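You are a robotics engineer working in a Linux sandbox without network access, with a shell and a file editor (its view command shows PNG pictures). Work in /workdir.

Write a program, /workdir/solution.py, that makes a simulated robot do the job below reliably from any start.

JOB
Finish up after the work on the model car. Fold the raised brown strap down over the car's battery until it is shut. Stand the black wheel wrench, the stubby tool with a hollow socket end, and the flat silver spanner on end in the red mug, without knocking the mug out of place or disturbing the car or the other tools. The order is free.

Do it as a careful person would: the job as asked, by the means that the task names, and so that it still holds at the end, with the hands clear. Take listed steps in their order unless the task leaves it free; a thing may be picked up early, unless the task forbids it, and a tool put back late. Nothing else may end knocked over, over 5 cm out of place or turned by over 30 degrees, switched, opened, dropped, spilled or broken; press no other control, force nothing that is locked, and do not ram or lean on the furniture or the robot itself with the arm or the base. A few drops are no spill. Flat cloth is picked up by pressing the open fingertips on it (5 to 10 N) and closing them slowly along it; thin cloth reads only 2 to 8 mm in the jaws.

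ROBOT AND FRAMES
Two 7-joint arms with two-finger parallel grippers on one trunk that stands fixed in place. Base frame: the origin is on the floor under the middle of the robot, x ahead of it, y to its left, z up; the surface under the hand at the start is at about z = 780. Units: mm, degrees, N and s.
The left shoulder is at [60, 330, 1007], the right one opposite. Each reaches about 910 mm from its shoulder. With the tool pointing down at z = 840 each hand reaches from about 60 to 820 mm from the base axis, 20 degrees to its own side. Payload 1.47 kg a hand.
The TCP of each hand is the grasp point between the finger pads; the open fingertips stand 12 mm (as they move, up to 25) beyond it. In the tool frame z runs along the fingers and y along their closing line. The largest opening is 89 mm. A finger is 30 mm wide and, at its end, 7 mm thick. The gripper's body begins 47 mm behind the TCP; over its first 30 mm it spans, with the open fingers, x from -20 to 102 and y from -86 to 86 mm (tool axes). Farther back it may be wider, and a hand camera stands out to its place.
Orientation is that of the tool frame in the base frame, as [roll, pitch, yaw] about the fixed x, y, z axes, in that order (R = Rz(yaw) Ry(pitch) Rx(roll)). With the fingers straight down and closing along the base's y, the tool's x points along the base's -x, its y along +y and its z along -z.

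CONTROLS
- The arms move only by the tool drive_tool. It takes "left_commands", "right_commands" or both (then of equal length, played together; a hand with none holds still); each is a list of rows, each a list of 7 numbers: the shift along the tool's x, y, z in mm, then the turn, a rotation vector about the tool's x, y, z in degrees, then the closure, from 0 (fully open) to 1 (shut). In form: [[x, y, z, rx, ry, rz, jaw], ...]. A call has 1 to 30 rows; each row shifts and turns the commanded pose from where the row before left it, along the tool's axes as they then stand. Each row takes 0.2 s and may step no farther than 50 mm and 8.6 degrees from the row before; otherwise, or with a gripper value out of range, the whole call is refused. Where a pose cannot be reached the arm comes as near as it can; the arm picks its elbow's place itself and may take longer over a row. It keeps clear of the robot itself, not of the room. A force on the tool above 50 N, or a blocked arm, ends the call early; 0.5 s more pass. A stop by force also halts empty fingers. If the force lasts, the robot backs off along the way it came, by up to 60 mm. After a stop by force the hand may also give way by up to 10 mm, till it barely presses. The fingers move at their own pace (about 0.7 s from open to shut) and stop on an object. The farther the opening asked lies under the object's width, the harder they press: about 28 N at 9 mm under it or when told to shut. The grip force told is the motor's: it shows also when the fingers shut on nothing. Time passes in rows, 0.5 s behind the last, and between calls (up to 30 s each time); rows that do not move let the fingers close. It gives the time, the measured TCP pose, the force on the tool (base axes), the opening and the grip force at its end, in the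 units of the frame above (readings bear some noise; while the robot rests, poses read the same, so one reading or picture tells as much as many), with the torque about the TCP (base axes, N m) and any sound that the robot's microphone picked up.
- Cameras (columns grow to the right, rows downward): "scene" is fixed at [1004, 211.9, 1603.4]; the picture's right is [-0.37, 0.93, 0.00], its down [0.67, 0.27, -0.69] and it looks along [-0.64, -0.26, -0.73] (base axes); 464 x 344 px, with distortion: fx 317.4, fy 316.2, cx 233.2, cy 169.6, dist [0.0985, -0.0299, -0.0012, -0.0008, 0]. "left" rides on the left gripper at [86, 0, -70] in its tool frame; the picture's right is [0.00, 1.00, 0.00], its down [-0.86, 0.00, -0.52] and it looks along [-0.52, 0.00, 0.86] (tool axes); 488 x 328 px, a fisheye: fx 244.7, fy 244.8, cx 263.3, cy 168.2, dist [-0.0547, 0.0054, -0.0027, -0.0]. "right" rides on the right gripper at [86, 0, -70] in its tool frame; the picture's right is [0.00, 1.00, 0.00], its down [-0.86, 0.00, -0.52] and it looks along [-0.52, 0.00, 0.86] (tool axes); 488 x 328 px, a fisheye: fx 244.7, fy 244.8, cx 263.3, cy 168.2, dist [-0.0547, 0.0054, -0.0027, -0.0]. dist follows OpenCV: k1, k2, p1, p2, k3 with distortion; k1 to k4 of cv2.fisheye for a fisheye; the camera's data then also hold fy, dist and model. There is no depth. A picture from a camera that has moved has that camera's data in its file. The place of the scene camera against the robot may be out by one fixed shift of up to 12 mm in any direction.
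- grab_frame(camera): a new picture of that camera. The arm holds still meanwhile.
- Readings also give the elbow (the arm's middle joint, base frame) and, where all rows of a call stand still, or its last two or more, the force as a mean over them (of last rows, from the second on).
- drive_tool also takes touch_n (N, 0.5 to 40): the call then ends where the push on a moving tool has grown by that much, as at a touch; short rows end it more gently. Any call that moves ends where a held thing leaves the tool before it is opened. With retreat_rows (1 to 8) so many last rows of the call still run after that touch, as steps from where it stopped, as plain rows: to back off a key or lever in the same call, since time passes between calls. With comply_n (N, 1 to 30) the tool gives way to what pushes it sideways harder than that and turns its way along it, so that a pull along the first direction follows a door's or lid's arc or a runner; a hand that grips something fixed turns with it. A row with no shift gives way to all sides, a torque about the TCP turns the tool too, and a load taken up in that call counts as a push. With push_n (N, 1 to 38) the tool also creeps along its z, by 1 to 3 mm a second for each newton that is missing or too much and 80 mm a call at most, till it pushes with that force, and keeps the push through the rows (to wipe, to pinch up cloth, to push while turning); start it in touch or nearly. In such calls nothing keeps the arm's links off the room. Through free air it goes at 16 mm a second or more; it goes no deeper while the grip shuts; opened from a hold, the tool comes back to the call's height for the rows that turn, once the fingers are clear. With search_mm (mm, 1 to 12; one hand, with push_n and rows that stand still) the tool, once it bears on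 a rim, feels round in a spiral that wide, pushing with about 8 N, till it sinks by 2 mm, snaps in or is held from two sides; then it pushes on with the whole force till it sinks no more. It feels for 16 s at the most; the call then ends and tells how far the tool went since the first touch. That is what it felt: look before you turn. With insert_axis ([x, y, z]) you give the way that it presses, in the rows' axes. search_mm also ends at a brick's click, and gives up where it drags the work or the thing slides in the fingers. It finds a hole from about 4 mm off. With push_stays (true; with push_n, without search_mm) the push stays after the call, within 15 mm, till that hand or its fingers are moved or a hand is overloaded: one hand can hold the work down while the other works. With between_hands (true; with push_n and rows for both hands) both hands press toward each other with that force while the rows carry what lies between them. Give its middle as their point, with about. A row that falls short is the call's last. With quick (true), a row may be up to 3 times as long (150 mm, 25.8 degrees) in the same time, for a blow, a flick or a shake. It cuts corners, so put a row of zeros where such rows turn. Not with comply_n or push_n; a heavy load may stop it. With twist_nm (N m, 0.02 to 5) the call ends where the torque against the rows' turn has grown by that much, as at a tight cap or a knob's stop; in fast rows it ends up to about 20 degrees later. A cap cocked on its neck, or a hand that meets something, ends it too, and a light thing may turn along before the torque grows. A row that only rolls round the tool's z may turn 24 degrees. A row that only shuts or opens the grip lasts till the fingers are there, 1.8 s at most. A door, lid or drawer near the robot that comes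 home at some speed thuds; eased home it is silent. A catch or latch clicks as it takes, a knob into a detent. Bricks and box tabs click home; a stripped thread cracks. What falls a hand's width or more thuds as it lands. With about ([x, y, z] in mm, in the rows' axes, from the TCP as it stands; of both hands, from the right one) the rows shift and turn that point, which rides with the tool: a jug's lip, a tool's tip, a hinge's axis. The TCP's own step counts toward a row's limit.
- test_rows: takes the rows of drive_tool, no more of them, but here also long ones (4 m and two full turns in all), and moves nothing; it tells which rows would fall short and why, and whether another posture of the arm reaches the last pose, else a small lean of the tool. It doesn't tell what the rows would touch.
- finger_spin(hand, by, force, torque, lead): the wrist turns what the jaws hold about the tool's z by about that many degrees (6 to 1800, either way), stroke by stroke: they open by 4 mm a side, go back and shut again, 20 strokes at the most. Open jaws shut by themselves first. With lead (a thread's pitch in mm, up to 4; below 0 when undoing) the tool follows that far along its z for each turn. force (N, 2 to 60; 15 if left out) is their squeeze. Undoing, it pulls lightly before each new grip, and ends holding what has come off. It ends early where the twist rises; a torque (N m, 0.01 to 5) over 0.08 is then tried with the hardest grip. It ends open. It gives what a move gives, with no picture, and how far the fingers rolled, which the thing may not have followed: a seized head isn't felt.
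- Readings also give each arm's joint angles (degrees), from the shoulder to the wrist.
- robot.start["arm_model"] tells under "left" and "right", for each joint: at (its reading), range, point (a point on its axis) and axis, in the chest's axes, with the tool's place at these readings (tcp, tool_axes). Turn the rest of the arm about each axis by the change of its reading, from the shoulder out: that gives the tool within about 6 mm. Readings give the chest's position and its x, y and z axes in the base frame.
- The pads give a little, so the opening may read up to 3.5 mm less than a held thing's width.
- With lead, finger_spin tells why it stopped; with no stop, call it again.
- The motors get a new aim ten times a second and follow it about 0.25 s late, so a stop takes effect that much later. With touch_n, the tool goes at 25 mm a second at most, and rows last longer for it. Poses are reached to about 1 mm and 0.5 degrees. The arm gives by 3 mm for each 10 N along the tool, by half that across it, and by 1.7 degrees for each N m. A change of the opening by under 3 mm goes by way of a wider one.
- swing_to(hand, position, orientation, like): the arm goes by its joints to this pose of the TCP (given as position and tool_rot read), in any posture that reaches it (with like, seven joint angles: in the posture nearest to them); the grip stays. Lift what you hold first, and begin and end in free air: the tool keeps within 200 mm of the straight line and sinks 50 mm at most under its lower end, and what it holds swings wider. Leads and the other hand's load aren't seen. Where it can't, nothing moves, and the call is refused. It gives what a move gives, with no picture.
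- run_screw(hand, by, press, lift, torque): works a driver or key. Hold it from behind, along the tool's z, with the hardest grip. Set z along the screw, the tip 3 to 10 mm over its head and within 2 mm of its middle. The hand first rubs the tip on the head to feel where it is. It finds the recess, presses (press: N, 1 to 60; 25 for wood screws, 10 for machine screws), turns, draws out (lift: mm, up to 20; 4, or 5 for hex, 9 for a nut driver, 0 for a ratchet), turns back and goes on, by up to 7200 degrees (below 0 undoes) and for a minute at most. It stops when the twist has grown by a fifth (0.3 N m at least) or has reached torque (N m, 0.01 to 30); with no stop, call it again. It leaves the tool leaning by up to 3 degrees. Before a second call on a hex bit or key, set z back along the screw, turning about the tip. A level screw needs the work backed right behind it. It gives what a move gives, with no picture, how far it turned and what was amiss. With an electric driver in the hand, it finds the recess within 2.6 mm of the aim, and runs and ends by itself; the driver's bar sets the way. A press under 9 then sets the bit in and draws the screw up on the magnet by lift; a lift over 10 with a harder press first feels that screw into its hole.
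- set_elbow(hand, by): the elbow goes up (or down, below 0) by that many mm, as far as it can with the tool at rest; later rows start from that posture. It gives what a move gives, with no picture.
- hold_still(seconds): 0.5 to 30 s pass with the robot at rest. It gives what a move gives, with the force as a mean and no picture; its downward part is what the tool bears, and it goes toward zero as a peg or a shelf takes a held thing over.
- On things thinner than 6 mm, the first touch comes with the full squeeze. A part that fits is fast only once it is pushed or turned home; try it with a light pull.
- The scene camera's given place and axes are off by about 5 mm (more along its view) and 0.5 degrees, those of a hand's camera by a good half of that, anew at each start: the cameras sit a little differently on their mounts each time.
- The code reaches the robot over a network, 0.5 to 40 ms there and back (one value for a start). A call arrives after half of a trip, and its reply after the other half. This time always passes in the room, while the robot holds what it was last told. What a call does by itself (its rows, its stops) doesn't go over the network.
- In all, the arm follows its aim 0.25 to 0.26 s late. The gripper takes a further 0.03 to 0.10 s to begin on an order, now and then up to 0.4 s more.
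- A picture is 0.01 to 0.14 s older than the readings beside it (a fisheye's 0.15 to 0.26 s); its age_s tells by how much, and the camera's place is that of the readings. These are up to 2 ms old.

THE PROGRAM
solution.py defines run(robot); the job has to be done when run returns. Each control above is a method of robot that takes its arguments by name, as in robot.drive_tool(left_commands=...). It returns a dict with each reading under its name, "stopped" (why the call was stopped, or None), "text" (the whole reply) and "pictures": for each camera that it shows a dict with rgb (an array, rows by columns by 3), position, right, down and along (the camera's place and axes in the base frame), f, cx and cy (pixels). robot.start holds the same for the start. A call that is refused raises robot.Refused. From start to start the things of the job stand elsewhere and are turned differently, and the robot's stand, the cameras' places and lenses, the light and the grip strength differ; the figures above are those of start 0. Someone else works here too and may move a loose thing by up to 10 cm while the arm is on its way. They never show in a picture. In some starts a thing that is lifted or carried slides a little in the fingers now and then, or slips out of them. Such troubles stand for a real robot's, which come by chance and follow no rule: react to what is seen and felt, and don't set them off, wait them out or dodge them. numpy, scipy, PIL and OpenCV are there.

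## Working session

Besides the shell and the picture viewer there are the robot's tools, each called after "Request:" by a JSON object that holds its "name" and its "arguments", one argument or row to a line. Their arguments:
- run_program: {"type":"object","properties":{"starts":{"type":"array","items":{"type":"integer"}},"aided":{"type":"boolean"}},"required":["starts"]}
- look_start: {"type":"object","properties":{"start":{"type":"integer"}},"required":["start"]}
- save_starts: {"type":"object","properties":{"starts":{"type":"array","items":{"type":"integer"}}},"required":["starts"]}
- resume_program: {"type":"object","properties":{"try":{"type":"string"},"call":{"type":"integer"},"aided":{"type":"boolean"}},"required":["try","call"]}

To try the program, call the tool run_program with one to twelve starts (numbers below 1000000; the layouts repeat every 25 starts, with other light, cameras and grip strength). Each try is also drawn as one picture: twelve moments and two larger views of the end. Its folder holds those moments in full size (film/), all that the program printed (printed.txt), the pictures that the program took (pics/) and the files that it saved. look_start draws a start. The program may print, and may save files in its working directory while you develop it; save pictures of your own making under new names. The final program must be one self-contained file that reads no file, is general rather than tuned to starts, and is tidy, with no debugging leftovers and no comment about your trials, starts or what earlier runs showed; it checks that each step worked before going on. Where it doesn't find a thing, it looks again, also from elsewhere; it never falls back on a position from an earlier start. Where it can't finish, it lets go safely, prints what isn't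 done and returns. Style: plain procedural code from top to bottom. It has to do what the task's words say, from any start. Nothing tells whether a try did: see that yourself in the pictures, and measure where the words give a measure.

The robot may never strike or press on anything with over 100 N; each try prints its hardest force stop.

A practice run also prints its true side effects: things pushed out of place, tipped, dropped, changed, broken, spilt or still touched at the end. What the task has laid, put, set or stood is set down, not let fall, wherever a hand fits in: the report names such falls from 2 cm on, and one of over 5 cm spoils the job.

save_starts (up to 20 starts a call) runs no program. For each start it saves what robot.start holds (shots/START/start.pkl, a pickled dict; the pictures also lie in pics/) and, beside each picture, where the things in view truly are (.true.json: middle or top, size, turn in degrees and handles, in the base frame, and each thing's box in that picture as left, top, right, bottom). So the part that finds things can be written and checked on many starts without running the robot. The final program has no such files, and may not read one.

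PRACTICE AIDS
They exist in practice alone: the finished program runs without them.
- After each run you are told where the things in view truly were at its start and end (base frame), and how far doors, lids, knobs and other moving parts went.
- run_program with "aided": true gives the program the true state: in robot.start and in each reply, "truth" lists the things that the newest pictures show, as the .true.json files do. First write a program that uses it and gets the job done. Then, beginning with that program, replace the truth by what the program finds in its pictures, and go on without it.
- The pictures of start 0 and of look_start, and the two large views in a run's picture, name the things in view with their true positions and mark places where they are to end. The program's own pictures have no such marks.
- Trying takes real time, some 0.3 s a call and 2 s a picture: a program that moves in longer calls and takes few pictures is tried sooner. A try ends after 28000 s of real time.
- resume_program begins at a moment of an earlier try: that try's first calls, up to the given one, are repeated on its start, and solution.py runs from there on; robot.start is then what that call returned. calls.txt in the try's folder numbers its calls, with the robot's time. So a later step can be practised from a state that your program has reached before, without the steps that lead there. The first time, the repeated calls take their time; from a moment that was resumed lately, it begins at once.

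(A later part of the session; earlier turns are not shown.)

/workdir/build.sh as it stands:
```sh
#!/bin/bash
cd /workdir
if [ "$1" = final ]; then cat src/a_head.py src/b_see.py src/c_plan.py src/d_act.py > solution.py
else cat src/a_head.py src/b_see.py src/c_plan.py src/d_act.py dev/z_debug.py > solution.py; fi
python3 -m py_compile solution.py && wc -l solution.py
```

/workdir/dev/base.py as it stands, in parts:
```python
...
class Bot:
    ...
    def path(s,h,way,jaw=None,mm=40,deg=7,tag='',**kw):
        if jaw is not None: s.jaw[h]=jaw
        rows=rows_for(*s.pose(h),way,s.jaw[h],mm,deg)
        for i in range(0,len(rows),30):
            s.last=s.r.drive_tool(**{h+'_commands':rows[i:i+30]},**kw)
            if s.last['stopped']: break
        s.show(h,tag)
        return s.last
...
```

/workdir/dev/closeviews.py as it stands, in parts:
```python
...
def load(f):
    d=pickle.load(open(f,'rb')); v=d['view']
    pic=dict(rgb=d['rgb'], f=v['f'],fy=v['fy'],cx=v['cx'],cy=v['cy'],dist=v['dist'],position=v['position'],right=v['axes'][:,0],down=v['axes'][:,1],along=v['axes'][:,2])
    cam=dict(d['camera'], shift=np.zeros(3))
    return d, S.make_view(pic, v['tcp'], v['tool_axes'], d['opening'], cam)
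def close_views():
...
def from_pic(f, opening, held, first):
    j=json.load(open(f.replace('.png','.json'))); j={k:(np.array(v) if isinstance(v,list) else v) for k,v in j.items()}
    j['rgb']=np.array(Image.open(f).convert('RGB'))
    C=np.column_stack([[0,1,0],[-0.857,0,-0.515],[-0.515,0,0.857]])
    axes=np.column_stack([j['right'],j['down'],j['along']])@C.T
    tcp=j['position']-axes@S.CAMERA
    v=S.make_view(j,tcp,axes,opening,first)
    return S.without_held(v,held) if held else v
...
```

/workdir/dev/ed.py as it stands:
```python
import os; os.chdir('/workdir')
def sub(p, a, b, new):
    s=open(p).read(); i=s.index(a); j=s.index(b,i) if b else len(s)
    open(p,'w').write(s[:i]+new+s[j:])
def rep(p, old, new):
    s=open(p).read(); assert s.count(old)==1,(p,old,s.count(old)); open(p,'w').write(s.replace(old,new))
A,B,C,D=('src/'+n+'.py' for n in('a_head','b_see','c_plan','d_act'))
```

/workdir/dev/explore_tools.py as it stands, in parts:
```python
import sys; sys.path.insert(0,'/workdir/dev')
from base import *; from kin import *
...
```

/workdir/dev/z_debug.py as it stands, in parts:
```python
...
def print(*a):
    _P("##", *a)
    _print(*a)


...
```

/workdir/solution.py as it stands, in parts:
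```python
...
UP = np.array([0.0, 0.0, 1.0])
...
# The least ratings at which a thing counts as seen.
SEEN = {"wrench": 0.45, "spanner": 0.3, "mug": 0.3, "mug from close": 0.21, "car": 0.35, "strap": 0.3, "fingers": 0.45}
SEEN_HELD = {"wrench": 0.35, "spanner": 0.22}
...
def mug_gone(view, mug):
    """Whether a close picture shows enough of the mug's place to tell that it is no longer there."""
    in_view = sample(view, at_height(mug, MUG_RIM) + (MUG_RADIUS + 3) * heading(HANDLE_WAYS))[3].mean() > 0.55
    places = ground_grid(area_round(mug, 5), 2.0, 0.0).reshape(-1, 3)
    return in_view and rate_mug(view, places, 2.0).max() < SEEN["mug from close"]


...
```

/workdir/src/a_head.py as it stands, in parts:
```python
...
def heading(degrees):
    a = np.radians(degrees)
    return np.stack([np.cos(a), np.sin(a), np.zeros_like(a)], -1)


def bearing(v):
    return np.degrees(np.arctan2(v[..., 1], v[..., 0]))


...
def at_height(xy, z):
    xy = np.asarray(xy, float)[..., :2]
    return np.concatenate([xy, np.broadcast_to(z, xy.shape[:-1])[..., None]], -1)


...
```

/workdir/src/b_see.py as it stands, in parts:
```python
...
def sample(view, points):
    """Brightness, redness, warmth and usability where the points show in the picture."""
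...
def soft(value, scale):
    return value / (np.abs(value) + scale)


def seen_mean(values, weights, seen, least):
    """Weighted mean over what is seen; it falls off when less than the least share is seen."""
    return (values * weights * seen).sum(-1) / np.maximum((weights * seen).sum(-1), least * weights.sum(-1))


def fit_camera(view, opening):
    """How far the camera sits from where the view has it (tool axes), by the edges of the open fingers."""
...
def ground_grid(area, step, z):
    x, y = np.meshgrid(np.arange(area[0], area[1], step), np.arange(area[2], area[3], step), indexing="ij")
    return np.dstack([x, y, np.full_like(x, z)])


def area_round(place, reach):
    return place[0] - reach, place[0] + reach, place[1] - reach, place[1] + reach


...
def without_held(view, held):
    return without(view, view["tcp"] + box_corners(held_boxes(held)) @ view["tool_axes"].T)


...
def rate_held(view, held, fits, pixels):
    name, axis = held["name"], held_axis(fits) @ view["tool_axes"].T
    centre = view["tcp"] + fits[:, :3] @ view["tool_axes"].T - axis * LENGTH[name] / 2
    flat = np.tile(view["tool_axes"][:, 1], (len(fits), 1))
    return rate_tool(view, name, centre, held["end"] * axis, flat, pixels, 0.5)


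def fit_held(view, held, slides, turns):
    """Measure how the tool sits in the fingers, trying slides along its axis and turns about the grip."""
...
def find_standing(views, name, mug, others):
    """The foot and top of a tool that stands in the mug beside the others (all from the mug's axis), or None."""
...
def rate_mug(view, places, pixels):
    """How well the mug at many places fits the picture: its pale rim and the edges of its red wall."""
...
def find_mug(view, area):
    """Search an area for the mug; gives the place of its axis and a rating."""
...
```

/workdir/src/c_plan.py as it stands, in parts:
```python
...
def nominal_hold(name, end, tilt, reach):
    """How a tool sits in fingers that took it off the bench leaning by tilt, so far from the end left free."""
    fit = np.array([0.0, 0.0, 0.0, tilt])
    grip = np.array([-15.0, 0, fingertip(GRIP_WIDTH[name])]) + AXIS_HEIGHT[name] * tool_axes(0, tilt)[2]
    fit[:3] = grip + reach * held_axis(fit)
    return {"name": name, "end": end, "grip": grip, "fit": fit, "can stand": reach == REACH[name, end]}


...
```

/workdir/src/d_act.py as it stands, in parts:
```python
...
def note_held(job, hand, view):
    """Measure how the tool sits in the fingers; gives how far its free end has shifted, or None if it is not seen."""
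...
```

```bash
cd /workdir; cat > /tmp/t2.py <<'E'
import sys; sys.path.insert(0,'/workdir/dev')
from closeviews import *
cam={'shift':np.zeros(3)}
from_pic('runs/021_start307/pics/000_right.png',89,None,cam)
held=S.nominal_hold('wrench',1,21.0,112.0)
mug=np.array([305,27])-18.6*S.heading(-70.)[:2]
def rim(view,mug,dzs=(0,)):
    places = S.ground_grid(S.area_round(mug, 5), 2.0, 0.0).reshape(-1, 3)
    return max(S.rate_mug(dict(view,position=view['position']+dz*S.UP), places, 2.0).max() for dz in dzs)
def wall(view,mug):
    offset=view['position'][:2]-mug
    graze=np.degrees(np.arccos(S.MUG_RADIUS/max(np.linalg.norm(offset),S.MUG_RADIUS)))
    sides=S.heading(S.bearing(offset)+graze*np.repeat([-1,1],7))
    pts=S.at_height(mug,0.)+S.MUG_RADIUS*sides+np.tile(np.linspace(S.BENCH+12,S.MUG_RIM-8,7),2)[:,None]*S.UP
    a,b=S.sample(view,pts-8*sides),S.sample(view,pts+8*sides)
    seen=a[3]&b[3]
    return (seen.sum(), S.seen_mean(S.soft(a[1]-b[1],0.3),np.ones(14),seen,0.3))
views=[]
for n in (62,76,89,102):
    v=from_pic(f'runs/021_start307/pics/{n:03d}_right.png',26,held,cam)
    print(n,v['position'],[round(rim(v,mug,[dz]),2) for dz in (-4,-3,-2,-1,0,1,2,3,4)], wall(v,mug))
    views.append((v,mug))
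for f,d,view,foot,true in close_views(): views.append((view,d['scene']['mug']))
rng=np.random.default_rng(0)
R=[]
for view,mug in views:
    def iv(m): return S.sample(view, S.at_height(m, S.MUG_RIM) + (S.MUG_RADIUS + 3) * S.heading(S.HANDLE_WAYS))[3].mean()>0.55
    if iv(mug): R.append((0,view['position'][2]-S.MUG_RIM,rim(view,mug),rim(view,mug,(-3,-1.5,0,1.5,3)),wall(view,mug)[1]))
    for k in range(6):
        dist=rng.uniform(20,100); m=mug+dist*S.heading(rng.uniform(0,360))[:2]
        if iv(m): R.append((dist,view['position'][2]-S.MUG_RIM,rim(view,m),rim(view,m,(-3,-1.5,0,1.5,3)),wall(view,m)[1]))
R=np.array(R); np.save('/tmp/R.npy',R)
for low in (True,False):
    s=(R[:,1]<35)==low
    for name,t in (('true',R[:,0]==0),('false',R[:,0]>0)):
        print('low' if low else 'high',name,(s&t).sum(),'\n',np.percentile(R[s&t,2:],[0,2,10,50,90,98,100],axis=0).T)
E
python3 /tmp/t2.py
```

```text
62 [391.3 -12.5 886.5] [np.float64(0.13), np.float64(0.15), np.float64(0.1), np.float64(0.09), np.float64(0.34), np.float64(0.5), np.float64(0.45), np.float64(0.37), np.float64(0.28)] (np.int64(8), np.float64(0.6425822619348764))
76 [392.1 -13.3 887.9] [np.float64(0.14), np.float64(0.13), np.float64(0.09), np.float64(0.12), np.float64(0.37), np.float64(0.5), np.float64(0.44), np.float64(0.36), np.float64(0.28)] (np.int64(8), np.float64(0.6486570013221353))
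89 [392.2 -13.  887.1] [np.float64(0.14), np.float64(0.14), np.float64(0.1), np.float64(0.12), np.float64(0.34), np.float64(0.48), np.float64(0.46), np.float64(0.38), np.float64(0.29)] (np.int64(8), np.float64(0.6432991460897028))
102 [395.5 -14.9 886. ] [np.float64(0.14), np.float64(0.17), np.float64(0.13), np.float64(0.1), np.float64(0.26), np.float64(0.45), np.float64(0.47), np.float64(0.39), np.float64(0.29)] (np.int64(8), np.float64(0.6544324280694127))
low true 10 
 [[0.26 0.27 0.29 0.36 0.42 0.49 0.51]
 [0.48 0.48 0.49 0.5  0.51 0.52 0.52]
 [0.64 0.64 0.64 0.76 0.79 0.79 0.79]]
low false 44 
 [[ 0.    0.    0.01  0.06  0.14  0.24  0.25]
 [ 0.01  0.03  0.04  0.08  0.17  0.24  0.25]
 [-0.77 -0.67 -0.47  0.01  0.38  0.56  0.65]]
high true 186 
 [[ 0.35  0.4   0.44  0.53  0.6   0.63  0.66]
 [ 0.41  0.46  0.51  0.58  0.65  0.67  0.68]
 [-0.06 -0.01  0.4   0.59  0.7   0.73  0.75]]
high false 876 
 [[-0.04 -0.01  0.01  0.04  0.1   0.16  0.22]
 [-0.03 -0.    0.02  0.05  0.12  0.17  0.24]
 [-0.81 -0.45 -0.21  0.02  0.3   0.5   0.76]]
```

```bash
cd /workdir/dev; python3 - <<'E'
from ed import *
rep(B, '''    return in_view and rate_mug(view, places, 2.0).max() < SEEN["mug from close"]''',
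'''    at_heights = (dict(view, position=view["position"] + error * UP) for error in np.arange(-4.0, 4.1))
    return in_view and all(rate_mug(other, places, 2.0).max() < SEEN["mug"] for other in at_heights)''')
rep(A, '''"mug": 0.3, "mug from close": 0.21, ''', '''"mug": 0.3, ''')
E
cd ..; ./build.sh final; diff solution.py dev/final_v2.py; sed -n 100,157p runs/021_start301/calls.txt | tr '\n' ';'; ls runs/021_start301/pics/*.png | xargs -n1 basename | tr '\n' ' '
```

```text
1723 solution.py
65c65
< SEEN = {"wrench": 0.45, "spanner": 0.3, "mug": 0.3, "car": 0.35, "strap": 0.3, "fingers": 0.45}
---
> SEEN = {"wrench": 0.45, "spanner": 0.3, "mug": 0.3, "mug from close": 0.21, "car": 0.35, "strap": 0.3, "fingers": 0.45}
596,597c596
<     at_heights = (dict(view, position=view["position"] + error * UP) for error in np.arange(-4.0, 4.1))
<     return in_view and all(rate_mug(other, places, 2.0).max() < SEEN["mug"] for other in at_heights)
---
>     return in_view and rate_mug(view, places, 2.0).max() < SEEN["mug from close"]
100 176.3 s drive_tool;101 177.5 s drive_tool;102 179.4 s swing_to;103 180.6 s drive_tool;104 180.6 s grab_frame;105 182.5 s swing_to;106 182.5 s grab_frame;107 184.6 s swing_to;108 184.6 s grab_frame;109 193.5 s swing_to;110 198.3 s swing_to;111 198.3 s grab_frame;112 201.6 s test_rows;113 202.7 s drive_tool;114 204.5 s drive_tool;115 204.5 s grab_frame;116 207.6 s drive_tool;117 207.6 s grab_frame;118 210.8 s drive_tool;119 213.7 s drive_tool;120 214.4 s drive_tool;121 215.6 s drive_tool;122 215.6 s grab_frame;123 218.6 s drive_tool;124 220.0 s test_rows;125 226.6 s drive_tool;126 227.5 s drive_tool;127 227.5 s grab_frame;128 229.4 s test_rows;129 231.8 s drive_tool;130 231.8 s grab_frame;131 234.8 s drive_tool;132 235.7 s drive_tool;133 237.3 s test_rows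;134 241.2 s drive_tool;135 241.2 s grab_frame;136 242.3 s test_rows;137 244.8 s drive_tool;138 244.8 s grab_frame;139 249.2 s drive_tool;140 249.3 s grab_frame;141 253.5 s drive_tool;142 253.5 s grab_frame;143 257.1 s drive_tool;144 259.4 s drive_tool;145 260.3 s drive_tool;146 262.6 s drive_tool;147 262.8 s test_rows;148 264.1 s drive_tool;149 265.2 s drive_tool;150 266.9 s swing_to;151 268.1 s drive_tool;152 268.1 s grab_frame;153 272.5 s swing_to;154 272.5 s grab_frame;155 278.0 s swing_to;156 278.1 s grab_frame;157 285.7 s swing_to;000_left.png 000_right.png 000_scene.png 004_right.png 006_right.png 008_right.png 023_right.png 025_right.png 027_right.png 030_right.png 035_right.png 037_right.png 043_right.png 055_right.png 059_left.png 064_left.png 067_left.png 073_left.png 082_left.png 085_left.png 089_right.png 094_right.png 096_right.png 102_right.png 107_right.png 110_right.png 113_right.png 115_right.png 126_right.png 129_right.png 131_right.png 135_left.png 140_left.png 142_left.png 148_left.png 154_left.png 157_left.png 163_left.png 166_left.png 168_left.png 170_left.png 181_left.png 184_left.png 186_left.png 
```

```bash
cd /workdir; ./MONT 021_start301 148 154 157 163 166 168; for n in 154 157 163 166; do cat runs/021_start301/pics/${n}_left.json | cut -c1-170; echo; done; cat src/c_plan.py | sed -n '/^def held_boxes/,/^def plan_carry/p'
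```

```text
{"position": [346.7, -154.8, 1113.9], "right": [0.7042, -0.71, -0.001], "down": [-0.5335, -0.5301, 0.6591], "along": [-0.4685, -0.4636, -0.752], "f": 244.7, "cx": 263.3, 

{"position": [335.0, -20.2, 1062.0], "right": [0.7072, -0.707, 0.0014], "down": [-0.2449, -0.2431, 0.9386], "along": [-0.6633, -0.6641, -0.3451], "f": 244.7, "cx": 263.3,

{"position": [333.7, -199.6, 1108.8], "right": [0.2621, -0.9651, 0.0017], "down": [-0.7253, -0.1959, 0.66], "along": [-0.6365, -0.1743, -0.7513], "f": 244.7, "cx": 263.3,

{"position": [379.6, -82.8, 1059.3], "right": [0.2588, -0.9659, 0.0004], "down": [-0.3296, -0.0879, 0.9401], "along": [-0.908, -0.2435, -0.341], "f": 244.7, "cx": 263.3, 

def held_boxes(held):
    centres = held["fit"][:3] - np.linspace(10, LENGTH[held["name"]] - 10, 7)[:, None] * held_axis(held["fit"])
    return np.stack([centres - 14, centres + 14], 1)


def rate_paths(model, joints, paths, boxes, spheres):
    """Follow many hand paths from the given joint angles.

    Gives for each its least gap (mm), its least room to a joint's limit (degrees; below 0 if the arm
    cannot follow) and how far its busiest joint turns.
    """
    gap, room, travel = np.full(len(paths), 100.0), np.full(len(paths), 180.0), np.zeros_like(joints)
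    corners = box_corners(boxes[4:]).reshape(-1, 3)
    for poses in paths.transpose(1, 0, 2):
        moved, miss = solve(model, joints, poses, 5)
        travel, joints = travel + np.abs(moved - joints), moved
        spare = np.minimum(joints - model["limits"][:, 0], model["limits"][:, 1] - joints).min(1)
        room = np.minimum(room, np.where(miss < 3, spare, -miss))
        arm = arm_spheres(model, joints)[:, 2:]
        apart = np.linalg.norm(arm[:, :, None, :3] - spheres[:, :3], axis=-1) - arm[..., 3:] - spheres[:, 3]
        lowest = poses[:, 2] + (tool_axes(poses[:, 3], poses[:, 4])[:, 2] @ corners.T).min(1)
        gap = np.min([gap, apart.min((1, 2)), (arm[..., 2] - arm[..., 3]).min(1) - BENCH, lowest - BENCH,
                      hand_gaps(poses, boxes, spheres)], 0)
    return gap, room, travel.max(1)


def merit(gap, room, travel):
    """One figure for a path: more is better, and below 0 it cannot be used."""
    good = 2 + np.minimum(gap, 20) / 20 + np.minimum(room, 20) / 20 - travel / 300
    return np.where((gap > 4) & (room > 2), good, -100.0)


def between(corners, count):
    """Paths with so many poses for each leg through rows of corner poses, given as (path, corner, 5)."""
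    corners = np.asarray(corners, float)
    shares = np.arange(1, count + 1)[:, None] / count
    legs = [corners[:, k, None] + shares * (corners[:, k + 1] - corners[:, k])[:, None]
            for k in range(corners.shape[1] - 1)]
    return np.concatenate([corners[:, :1]] + legs, 1)


def rate_ways(job, hand, ways, boxes, spheres, swivels=(-50, -25, 0, 25, 50)):
    """The merit of each way (a list of corner poses), and the joint angles that it is best begun with."""
    model, count = job["models"][hand], len(swivels)
    paths = np.repeat(between(ways, 3), count, 0)
    swivels = np.tile(np.array(swivels, float), len(ways))
    joints = postures(model, paths[:, 0], swivels)
    merits = (merit(*rate_paths(model, joints, paths, boxes, spheres)) - np.abs(swivels) / 250).reshape(-1, count)
    return merits.max(1), joints.reshape(-1, count, 7)[np.arange(len(ways)), merits.argmax(1)]


# ---------------------------------------------------------------- planning the grip and the stand

def nominal_hold(name, end, tilt, reach):
    """How a tool sits in fingers that took it off the bench leaning by tilt, so far from the end left free."""
    fit = np.array([0.0, 0.0, 0.0, tilt])
    grip = np.array([-15.0, 0, fingertip(GRIP_WIDTH[name])]) + AXIS_HEIGHT[name] * tool_axes(0, tilt)[2]
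    fit[:3] = grip + reach * held_axis(fit)
    return {"name": name, "end": end, "grip": grip, "fit": fit, "can stand": reach == REACH[name, end]}


def grip_pose(held, place):
    """The hand pose in which the tool, lying at that place, sits in the fingers as given."""
    free_end = lying_ends(held["name"], place)[(held["end"] + 1) // 2]
    return pose_with(held["fit"][:3], free_end, place[2] + 90 - 90 * held["end"], held["fit"][3])


def upright_pose(held, foot, yaw, lean=0.0):
    """The hand pose that holds the tool on end with its foot at a place, its top leaning toward the hand."""
    return pose_with(held["fit"][:3], foot, yaw, held["fit"][3] - 90 - lean)


def entry_height(scene):
    return max([MUG_RIM] + [ends[1, 2] for ends in scene["standing"].values()]) + 20


def beside_mug(scene, yaw, source):
    """Where a tool waits beside the mug, and its exposure there: over the bare bench, else toward where it is from."""
    places = at_height(scene["mug"], entry_height(scene)) + 100 * heading(yaw + np.array([90, -90]))
    exposed = exposure(scene, places - 30 * heading(yaw))
    side = np.argmin(exposed + np.linalg.norm(places[:, :2] - source[:2], axis=1) / 500)
    return places[side], exposed[side]


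def way_to_mug(scene, held, yaw, source):
    """Poses beside the mug: one to see into it, one with the tool on end."""
    beside, _ = beside_mug(scene, yaw, source)
    return [pose_with(held["fit"][:3], beside + 25 * heading(yaw), yaw, -10.0), upright_pose(held, beside, yaw)]


def stand_merits(job, hand, held, source):
    """For each of STAND_YAWS, how well the arm can look into the mug and stand the tool in it."""
    scene, ways = job["scene"], []
    for yaw in STAND_YAWS:
        above = upright_pose(held, at_height(scene["mug"], entry_height(scene)), yaw)
        down = upright_pose(held, at_height(scene["mug"], MUG_FLOOR + 10), yaw, MOST_LEAN[held["name"]])
        ways.append(way_to_mug(scene, held, yaw, source) + [above, down, backed_off(down)])
    spheres = obstacles(job, hand, but=held["name"])
    spheres = spheres[np.linalg.norm(spheres[:, :2] - scene["mug"], axis=1) > MUG_RADIUS + 5]
    exposed = np.array([beside_mug(scene, yaw, source)[1] for yaw in STAND_YAWS])
    return rate_ways(job, hand, ways, hand_boxes(RELEASE_OPENING), spheres, (0,))[0] - 0.5 * exposed


def backed_off(pose):
    return pose - np.r_[65 * tool_axes(pose[3], pose[4])[:, 2], 0, 0]


def best_spot(scene, held, yaw):
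    """Where in the mug (from its axis) the tool's foot goes, for this yaw; gives the spot, the lean and a merit."""
    name = held["name"]
    spots = ground_grid((-26, 27, -26, 27), 2.0, 0.0).reshape(-1, 3)[:, :2]
    spots = spots[np.linalg.norm(spots, axis=1) < MUG_INSIDE - AXIS_HEIGHT[name] - 3]
    half = FOOT_WIDTH[name, held["end"]] / 2 - AXIS_HEIGHT[name]
    section = spots[:, None] + np.linspace(-half, half, 3)[:, None] * heading(yaw + 90)[:2]
    to_wall = MUG_INSIDE - AXIS_HEIGHT[name] - np.linalg.norm(section, axis=-1).max(1)
    gap = to_wall
    for other, ends in scene["standing"].items():
        gap = np.minimum(gap, segment_distance(section, *ends[:, :2]).min(1) - AXIS_HEIGHT[other] - AXIS_HEIGHT[name])
    ahead, aside = spots @ heading(yaw)[:2], spots @ heading(yaw + 90)[:2]
    to_rim = np.sqrt(np.maximum((MUG_INSIDE - 3) ** 2 - (np.abs(aside) + 6) ** 2, 0)) - ahead - 4
    leans = np.clip(np.degrees(np.arctan2(to_rim, MUG_RIM - MUG_FLOOR)), 0, MOST_LEAN[name])
    poses = np.array([upright_pose(held, at_height(scene["mug"] + spot, MUG_FLOOR), yaw, lean)
                      for spot, lean in zip(spots, leans)])
    hand_gap = hand_gaps(poses, hand_boxes(RELEASE_OPENING), mug_spheres(scene))
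    merits = np.minimum(gap, 6) / 3 + np.minimum(hand_gap, 8) / 4
    if scene["standing"] or name == "spanner":
        merits += np.minimum(gap, 12) / 8 + np.minimum(ahead, 14) / 30 - np.abs(aside) / 30
    else:
        merits += spots @ scene["far side"] / 20 - np.abs(to_wall - 6) / 4
    merits = np.where((gap > 1) & (hand_gap > 0.5), merits, merits - 100)
    return spots[np.argmax(merits)], leans[np.argmax(merits)], merits.max()


def plan_stand(job, hand, held, source):
    """The yaws from which the held tool can be stood in the mug, the best first, with their merits."""
    merits = stand_merits(job, hand, held, source)
    safe = np.minimum(merits, np.minimum(np.roll(merits, 1), np.roll(merits, -1)))
    failed = (np.abs(wrap(STAND_YAWS[:, None] - job["bad yaws"])) < 25).sum(1)
    found = [(yaw, worth + best_spot(job["scene"], held, yaw)[2])
             for yaw, worth in zip(STAND_YAWS, merits + 0.3 * np.maximum(safe, 0) - failed) if worth > -50]
    return sorted([item for item in found if item[1] > -50], key=lambda item: -item[1])


def plan_grips(job, holds, present):
    """The ways to take a lying tool in one of the given holds, the best first; the present hand and end count more."""
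    name, plans = holds[0]["name"], []
    place = job["scene"]["lying"][name]
    poses = np.array([grip_pose(held, place) for held in holds])
    openings = [GRIP_WIDTH[name] + spare for spare in (20, 10)]
    finger_gaps = np.array([hand_gaps(poses, hand_boxes(opening), job["scene"]["clutter"]) for opening in openings])
    for hand in HANDS:
        ways = [[raised(pose, LOOK_LIFT), raised(pose, 60), pose] for pose in poses]
        spheres = obstacles(job, hand, but=name)
        if place[3] == MUG_RIM:
            spheres = spheres[(spheres[:, 2] > MUG_RIM) | (np.linalg.norm(spheres[:, :2] - place[:2], axis=1) > 130)]
        merits, joints = rate_ways(job, hand, ways, hand_boxes(openings[0]), spheres)
        for k in np.flatnonzero(merits > 0):
            narrow = int(finger_gaps[0, k] < 4)
            worth = (merits[k] + np.clip(finger_gaps[narrow, k], -4, 6) / 4 - 0.3 * narrow
                     - abs(holds[k]["fit"][3] - holds[0]["fit"][3]) / 25 + 0.2 * (holds[k]["end"] == -1)
                     + 0.8 * ((hand, holds[k]["end"]) == present)
                     - 0.6 * job["setbacks"].count((name, hand, holds[k]["end"]))
                     - 0.3 * job["setbacks"].count((name, hand, -holds[k]["end"])))
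            plans.append({"hand": hand, "held": holds[k], "opening": openings[narrow], "joints": joints[k],
                          "merit": worth})
    return sorted(plans, key=lambda plan: -plan["merit"])


def choose_grip(job, name, present=None):
    """The best grip from which the tool can be stood in the mug; failing that, one to shift it to a better place."""
    holds = [nominal_hold(name, end, tilt, REACH[name, end]) for end in (1, -1) for tilt in TILTS]
    for plan in plan_grips(job, holds, present):
        if plan["merit"] > 1 and plan_stand(job, plan["hand"], plan["held"], job["scene"]["lying"][name]):
            return plan
    holds = [nominal_hold(name, end, tilt, LENGTH[name] / 2 + offset)
             for end in (1, -1) for tilt in SHIFT_TILTS for offset in (0, 18, -18, 35, -35)]
    plans = plan_grips(job, holds, present)
    if not plans:
        raise Setback(f"no way to grip the {name} is free")
    return plans[0]


def free_places(job, hand, held):
    """Places on the bare bench, near where the held tool came from, to lay it down; the roomiest first."""
    name, source = held["name"], held["source"]
    places = np.array([[strip_middle(job["scene"]) + dx, source[1] + dy, source[2] + turn, BENCH]
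                       for dx in (-50, -10, 30) for dy in range(-150, 151, 50) for turn in range(-90, 91, 45)])
    spheres = obstacles(job, hand, but=name)
    everything = np.vstack([spheres, job["scene"]["clutter"]])
    room = np.array([(segment_distance(everything[:, :3], *lying_ends(name, place)) - everything[:, 3]).min()
                     for place in places])
    ways = [[raised(grip_pose(held, place), height) for height in (100, 0)] for place in places]
    merits = rate_ways(job, hand, ways, hand_boxes(RELEASE_OPENING), spheres, (0,))[0]
    merits += np.minimum(room, 110) / 40 - np.linalg.norm((places - source)[:, :3], axis=1) / 200
    return [places[k] for k in np.argsort(-merits) if merits[k] > -50 and room[k] > 25]


def plan_carry(job, hand, held, goal):
```

View /tmp/m.png

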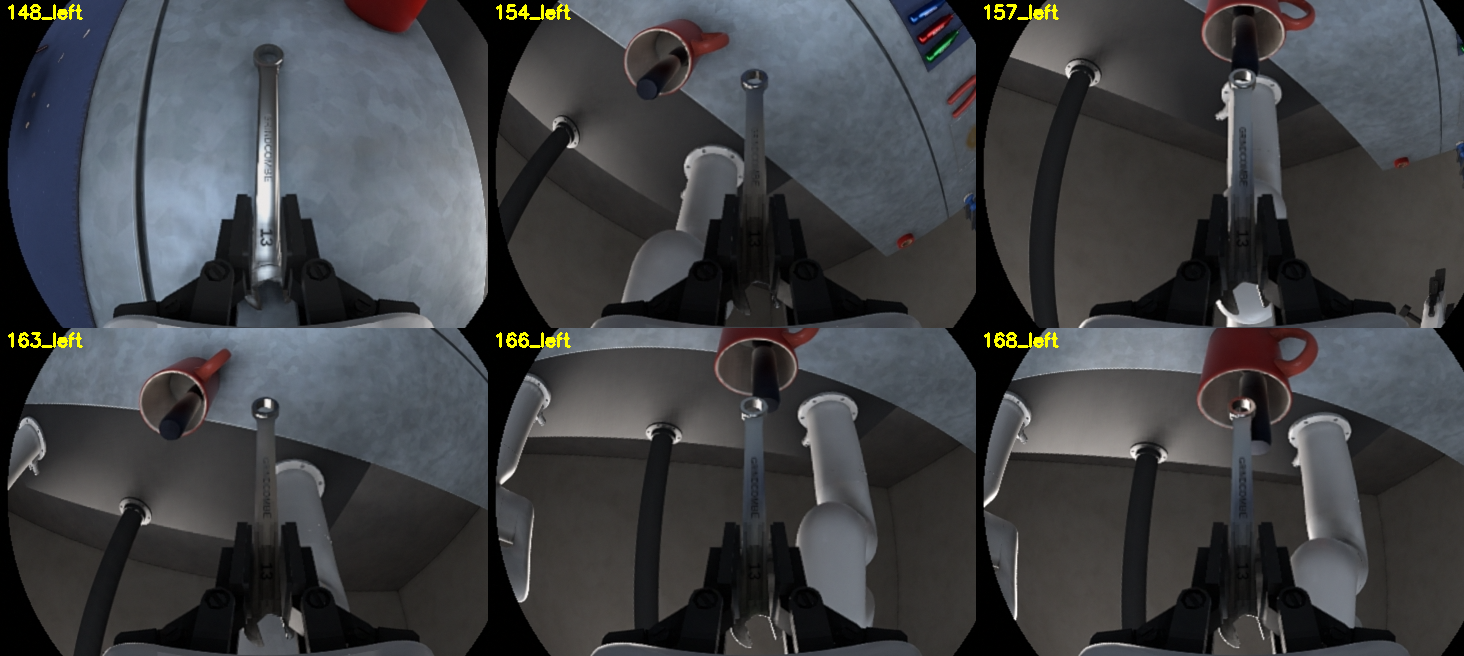

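```bash
cd /workdir; cat > /tmp/t3.py <<'E'
import sys; sys.path.insert(0,'/workdir/dev')
from closeviews import *
cam={'shift':np.zeros(3)}
v=from_pic('runs/021_start301/pics/000_left.png',89,None,cam)
print(S.fit_camera(v,89))
sh,_=S.fit_camera(v,89); cam['shift']=sh
held=S.nominal_hold('spanner',-1,45.0,129.0)
mug=np.array([247,-137])-18.6*S.heading(-36.)[:2]
print(mug, held)
for n in (148,154,157,163,166,168):
    v=from_pic(f'runs/021_start301/pics/{n:03d}_left.png',13,None,cam)
    if n==148:
        fit,r=S.fit_held(v,held,np.arange(-40.,21),[0.])
    else:
        fit,r=S.fit_held(v,held,np.arange(-14.0, 15.0, 2.0), np.arange(-12.0, 13.0, 1.5))
    foot=v['tcp']+v['tool_axes']@fit[:3]
    print(n,'tcp',v['tcp'],fit-held['fit'],round(r,2),'foot',foot-np.r_[mug,0], S.find_mug(S.without_held(v,held),S.area_round(mug,100)))
    if n in (154,163): print('   wrench',S.find_standing([S.without_held(v,held)],'wrench',mug,[]))
E
python3 /tmp/t3.py
```

```text
(array([ 0. , -1.5, -2.8]), 0.47796356678009033)
[ 231.95 -126.07] {'name': 'spanner', 'end': -1, 'grip': array([-12.17,   0.  ,  22.11]), 'fit': array([ 79.05,   0.  , 113.33,  45.  ]), 'can stand': True}
148 tcp [368.3   73.22 809.48] [ 2.72  1.2  -0.46 -0.8 ] 0.49 foot [121.14  62.66 786.68] (array([ 230.45, -129.32]), 0.28688227519010884)
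154 tcp [ 277.76 -223.1  1060.3 ] [-16.46   0.6   -0.73   5.3 ] 0.43 foot [ 75.67 -68.08 938.4 ] (array([ 229.2 , -125.57]), 0.48635121863959335)
   wrench [[-12.37 -11.45 789.  ]
 [-11.96 -11.52 913.  ]]
157 tcp [ 256.61  -98.61 1061.35] [ 1.31 -0.3  -1.18 -0.7 ] 0.28 foot [ 19.15  22.11 923.62] (array([ 233.2 , -125.32]), 0.5655270380531235)
163 tcp [ 240.02 -225.15 1055.3 ] [-16.78  -0.3   -0.05   5.9 ] 0.43 foot [ 47.62 -88.24 932.74] (array([ 232.7 , -124.57]), 0.4901077110501622)
   wrench [[-20.37  -3.45 789.  ]
 [ -9.43 -11.66 912.24]]
166 tcp [ 272.5  -111.5  1059.14] [-15.73   0.    -1.22   4.5 ] 0.45 foot [ 19.83   8.95 932.2 ] (array([ 231.95, -125.32]), 0.5763953114458108)
168 tcp [ 271.5  -112.81 1014.21] [-15.78   0.    -0.97   4.6 ] 0.43 foot [ 21.11   8.23 886.71] (array([ 232.95, -126.07]), 0.45426986596782604)
```

```bash
cd /workdir; cat >> /tmp/t3.py <<'E'
print()
held=S.nominal_hold('spanner',-1,45.0,129.0)
job={'held':{'left':held}}
n0=held['fit'].copy()
for n in (154,157,163,166,168):
    v=from_pic(f'runs/021_start301/pics/{n:03d}_left.png',13,None,cam)
    before=held['fit'].copy()
    stay=[S.rate_held(v,held,before[None],p)[0] for p in (3.5,2.5,1.5)]
    fit,r=S.fit_held(v,held,np.arange(-14.0, 15.0, 2.0), np.arange(-12.0, 13.0, 1.5))
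    f0,r0=S.fit_held(v,held,[0.],[0.])
    sh=S.note_held(job,'left',v)
    print(n,sh,held['fit']-n0,'r',round(r,2),'stay',np.array(stay),f0-n0,round(r0,2))
E
python3 /tmp/t3.py | tail -6
```

```text
154 16.485957864019543 [-16.46   0.6   -0.73   5.3 ] r 0.43 stay [0.2  0.22 0.21] [-3.09  0.3   2.38  1.5 ] 0.25
157 1.0584521740315467 [-16.46   0.6   -0.73   5.3 ] r 0.4 stay [0.36 0.39 0.39] [-16.4    0.3    0.28   6.  ] 0.4
163 1.5130961689114582 [-16.46   0.6   -0.73   5.3 ] r 0.47 stay [0.41 0.42 0.37] [-16.89  -0.3    0.21   6.  ] 0.47
166 0.4001959564471169 [-16.46   0.6   -0.73   5.3 ] r 0.5 stay [0.46 0.49 0.47] [-16.74   0.3   -0.98   6.  ] 0.5
168 1.2517103622631467 [-16.46   0.6   -0.73   5.3 ] r 0.48 stay [0.42 0.44 0.43] [-15.75  -0.    -0.85   5.3 ] 0.47
```

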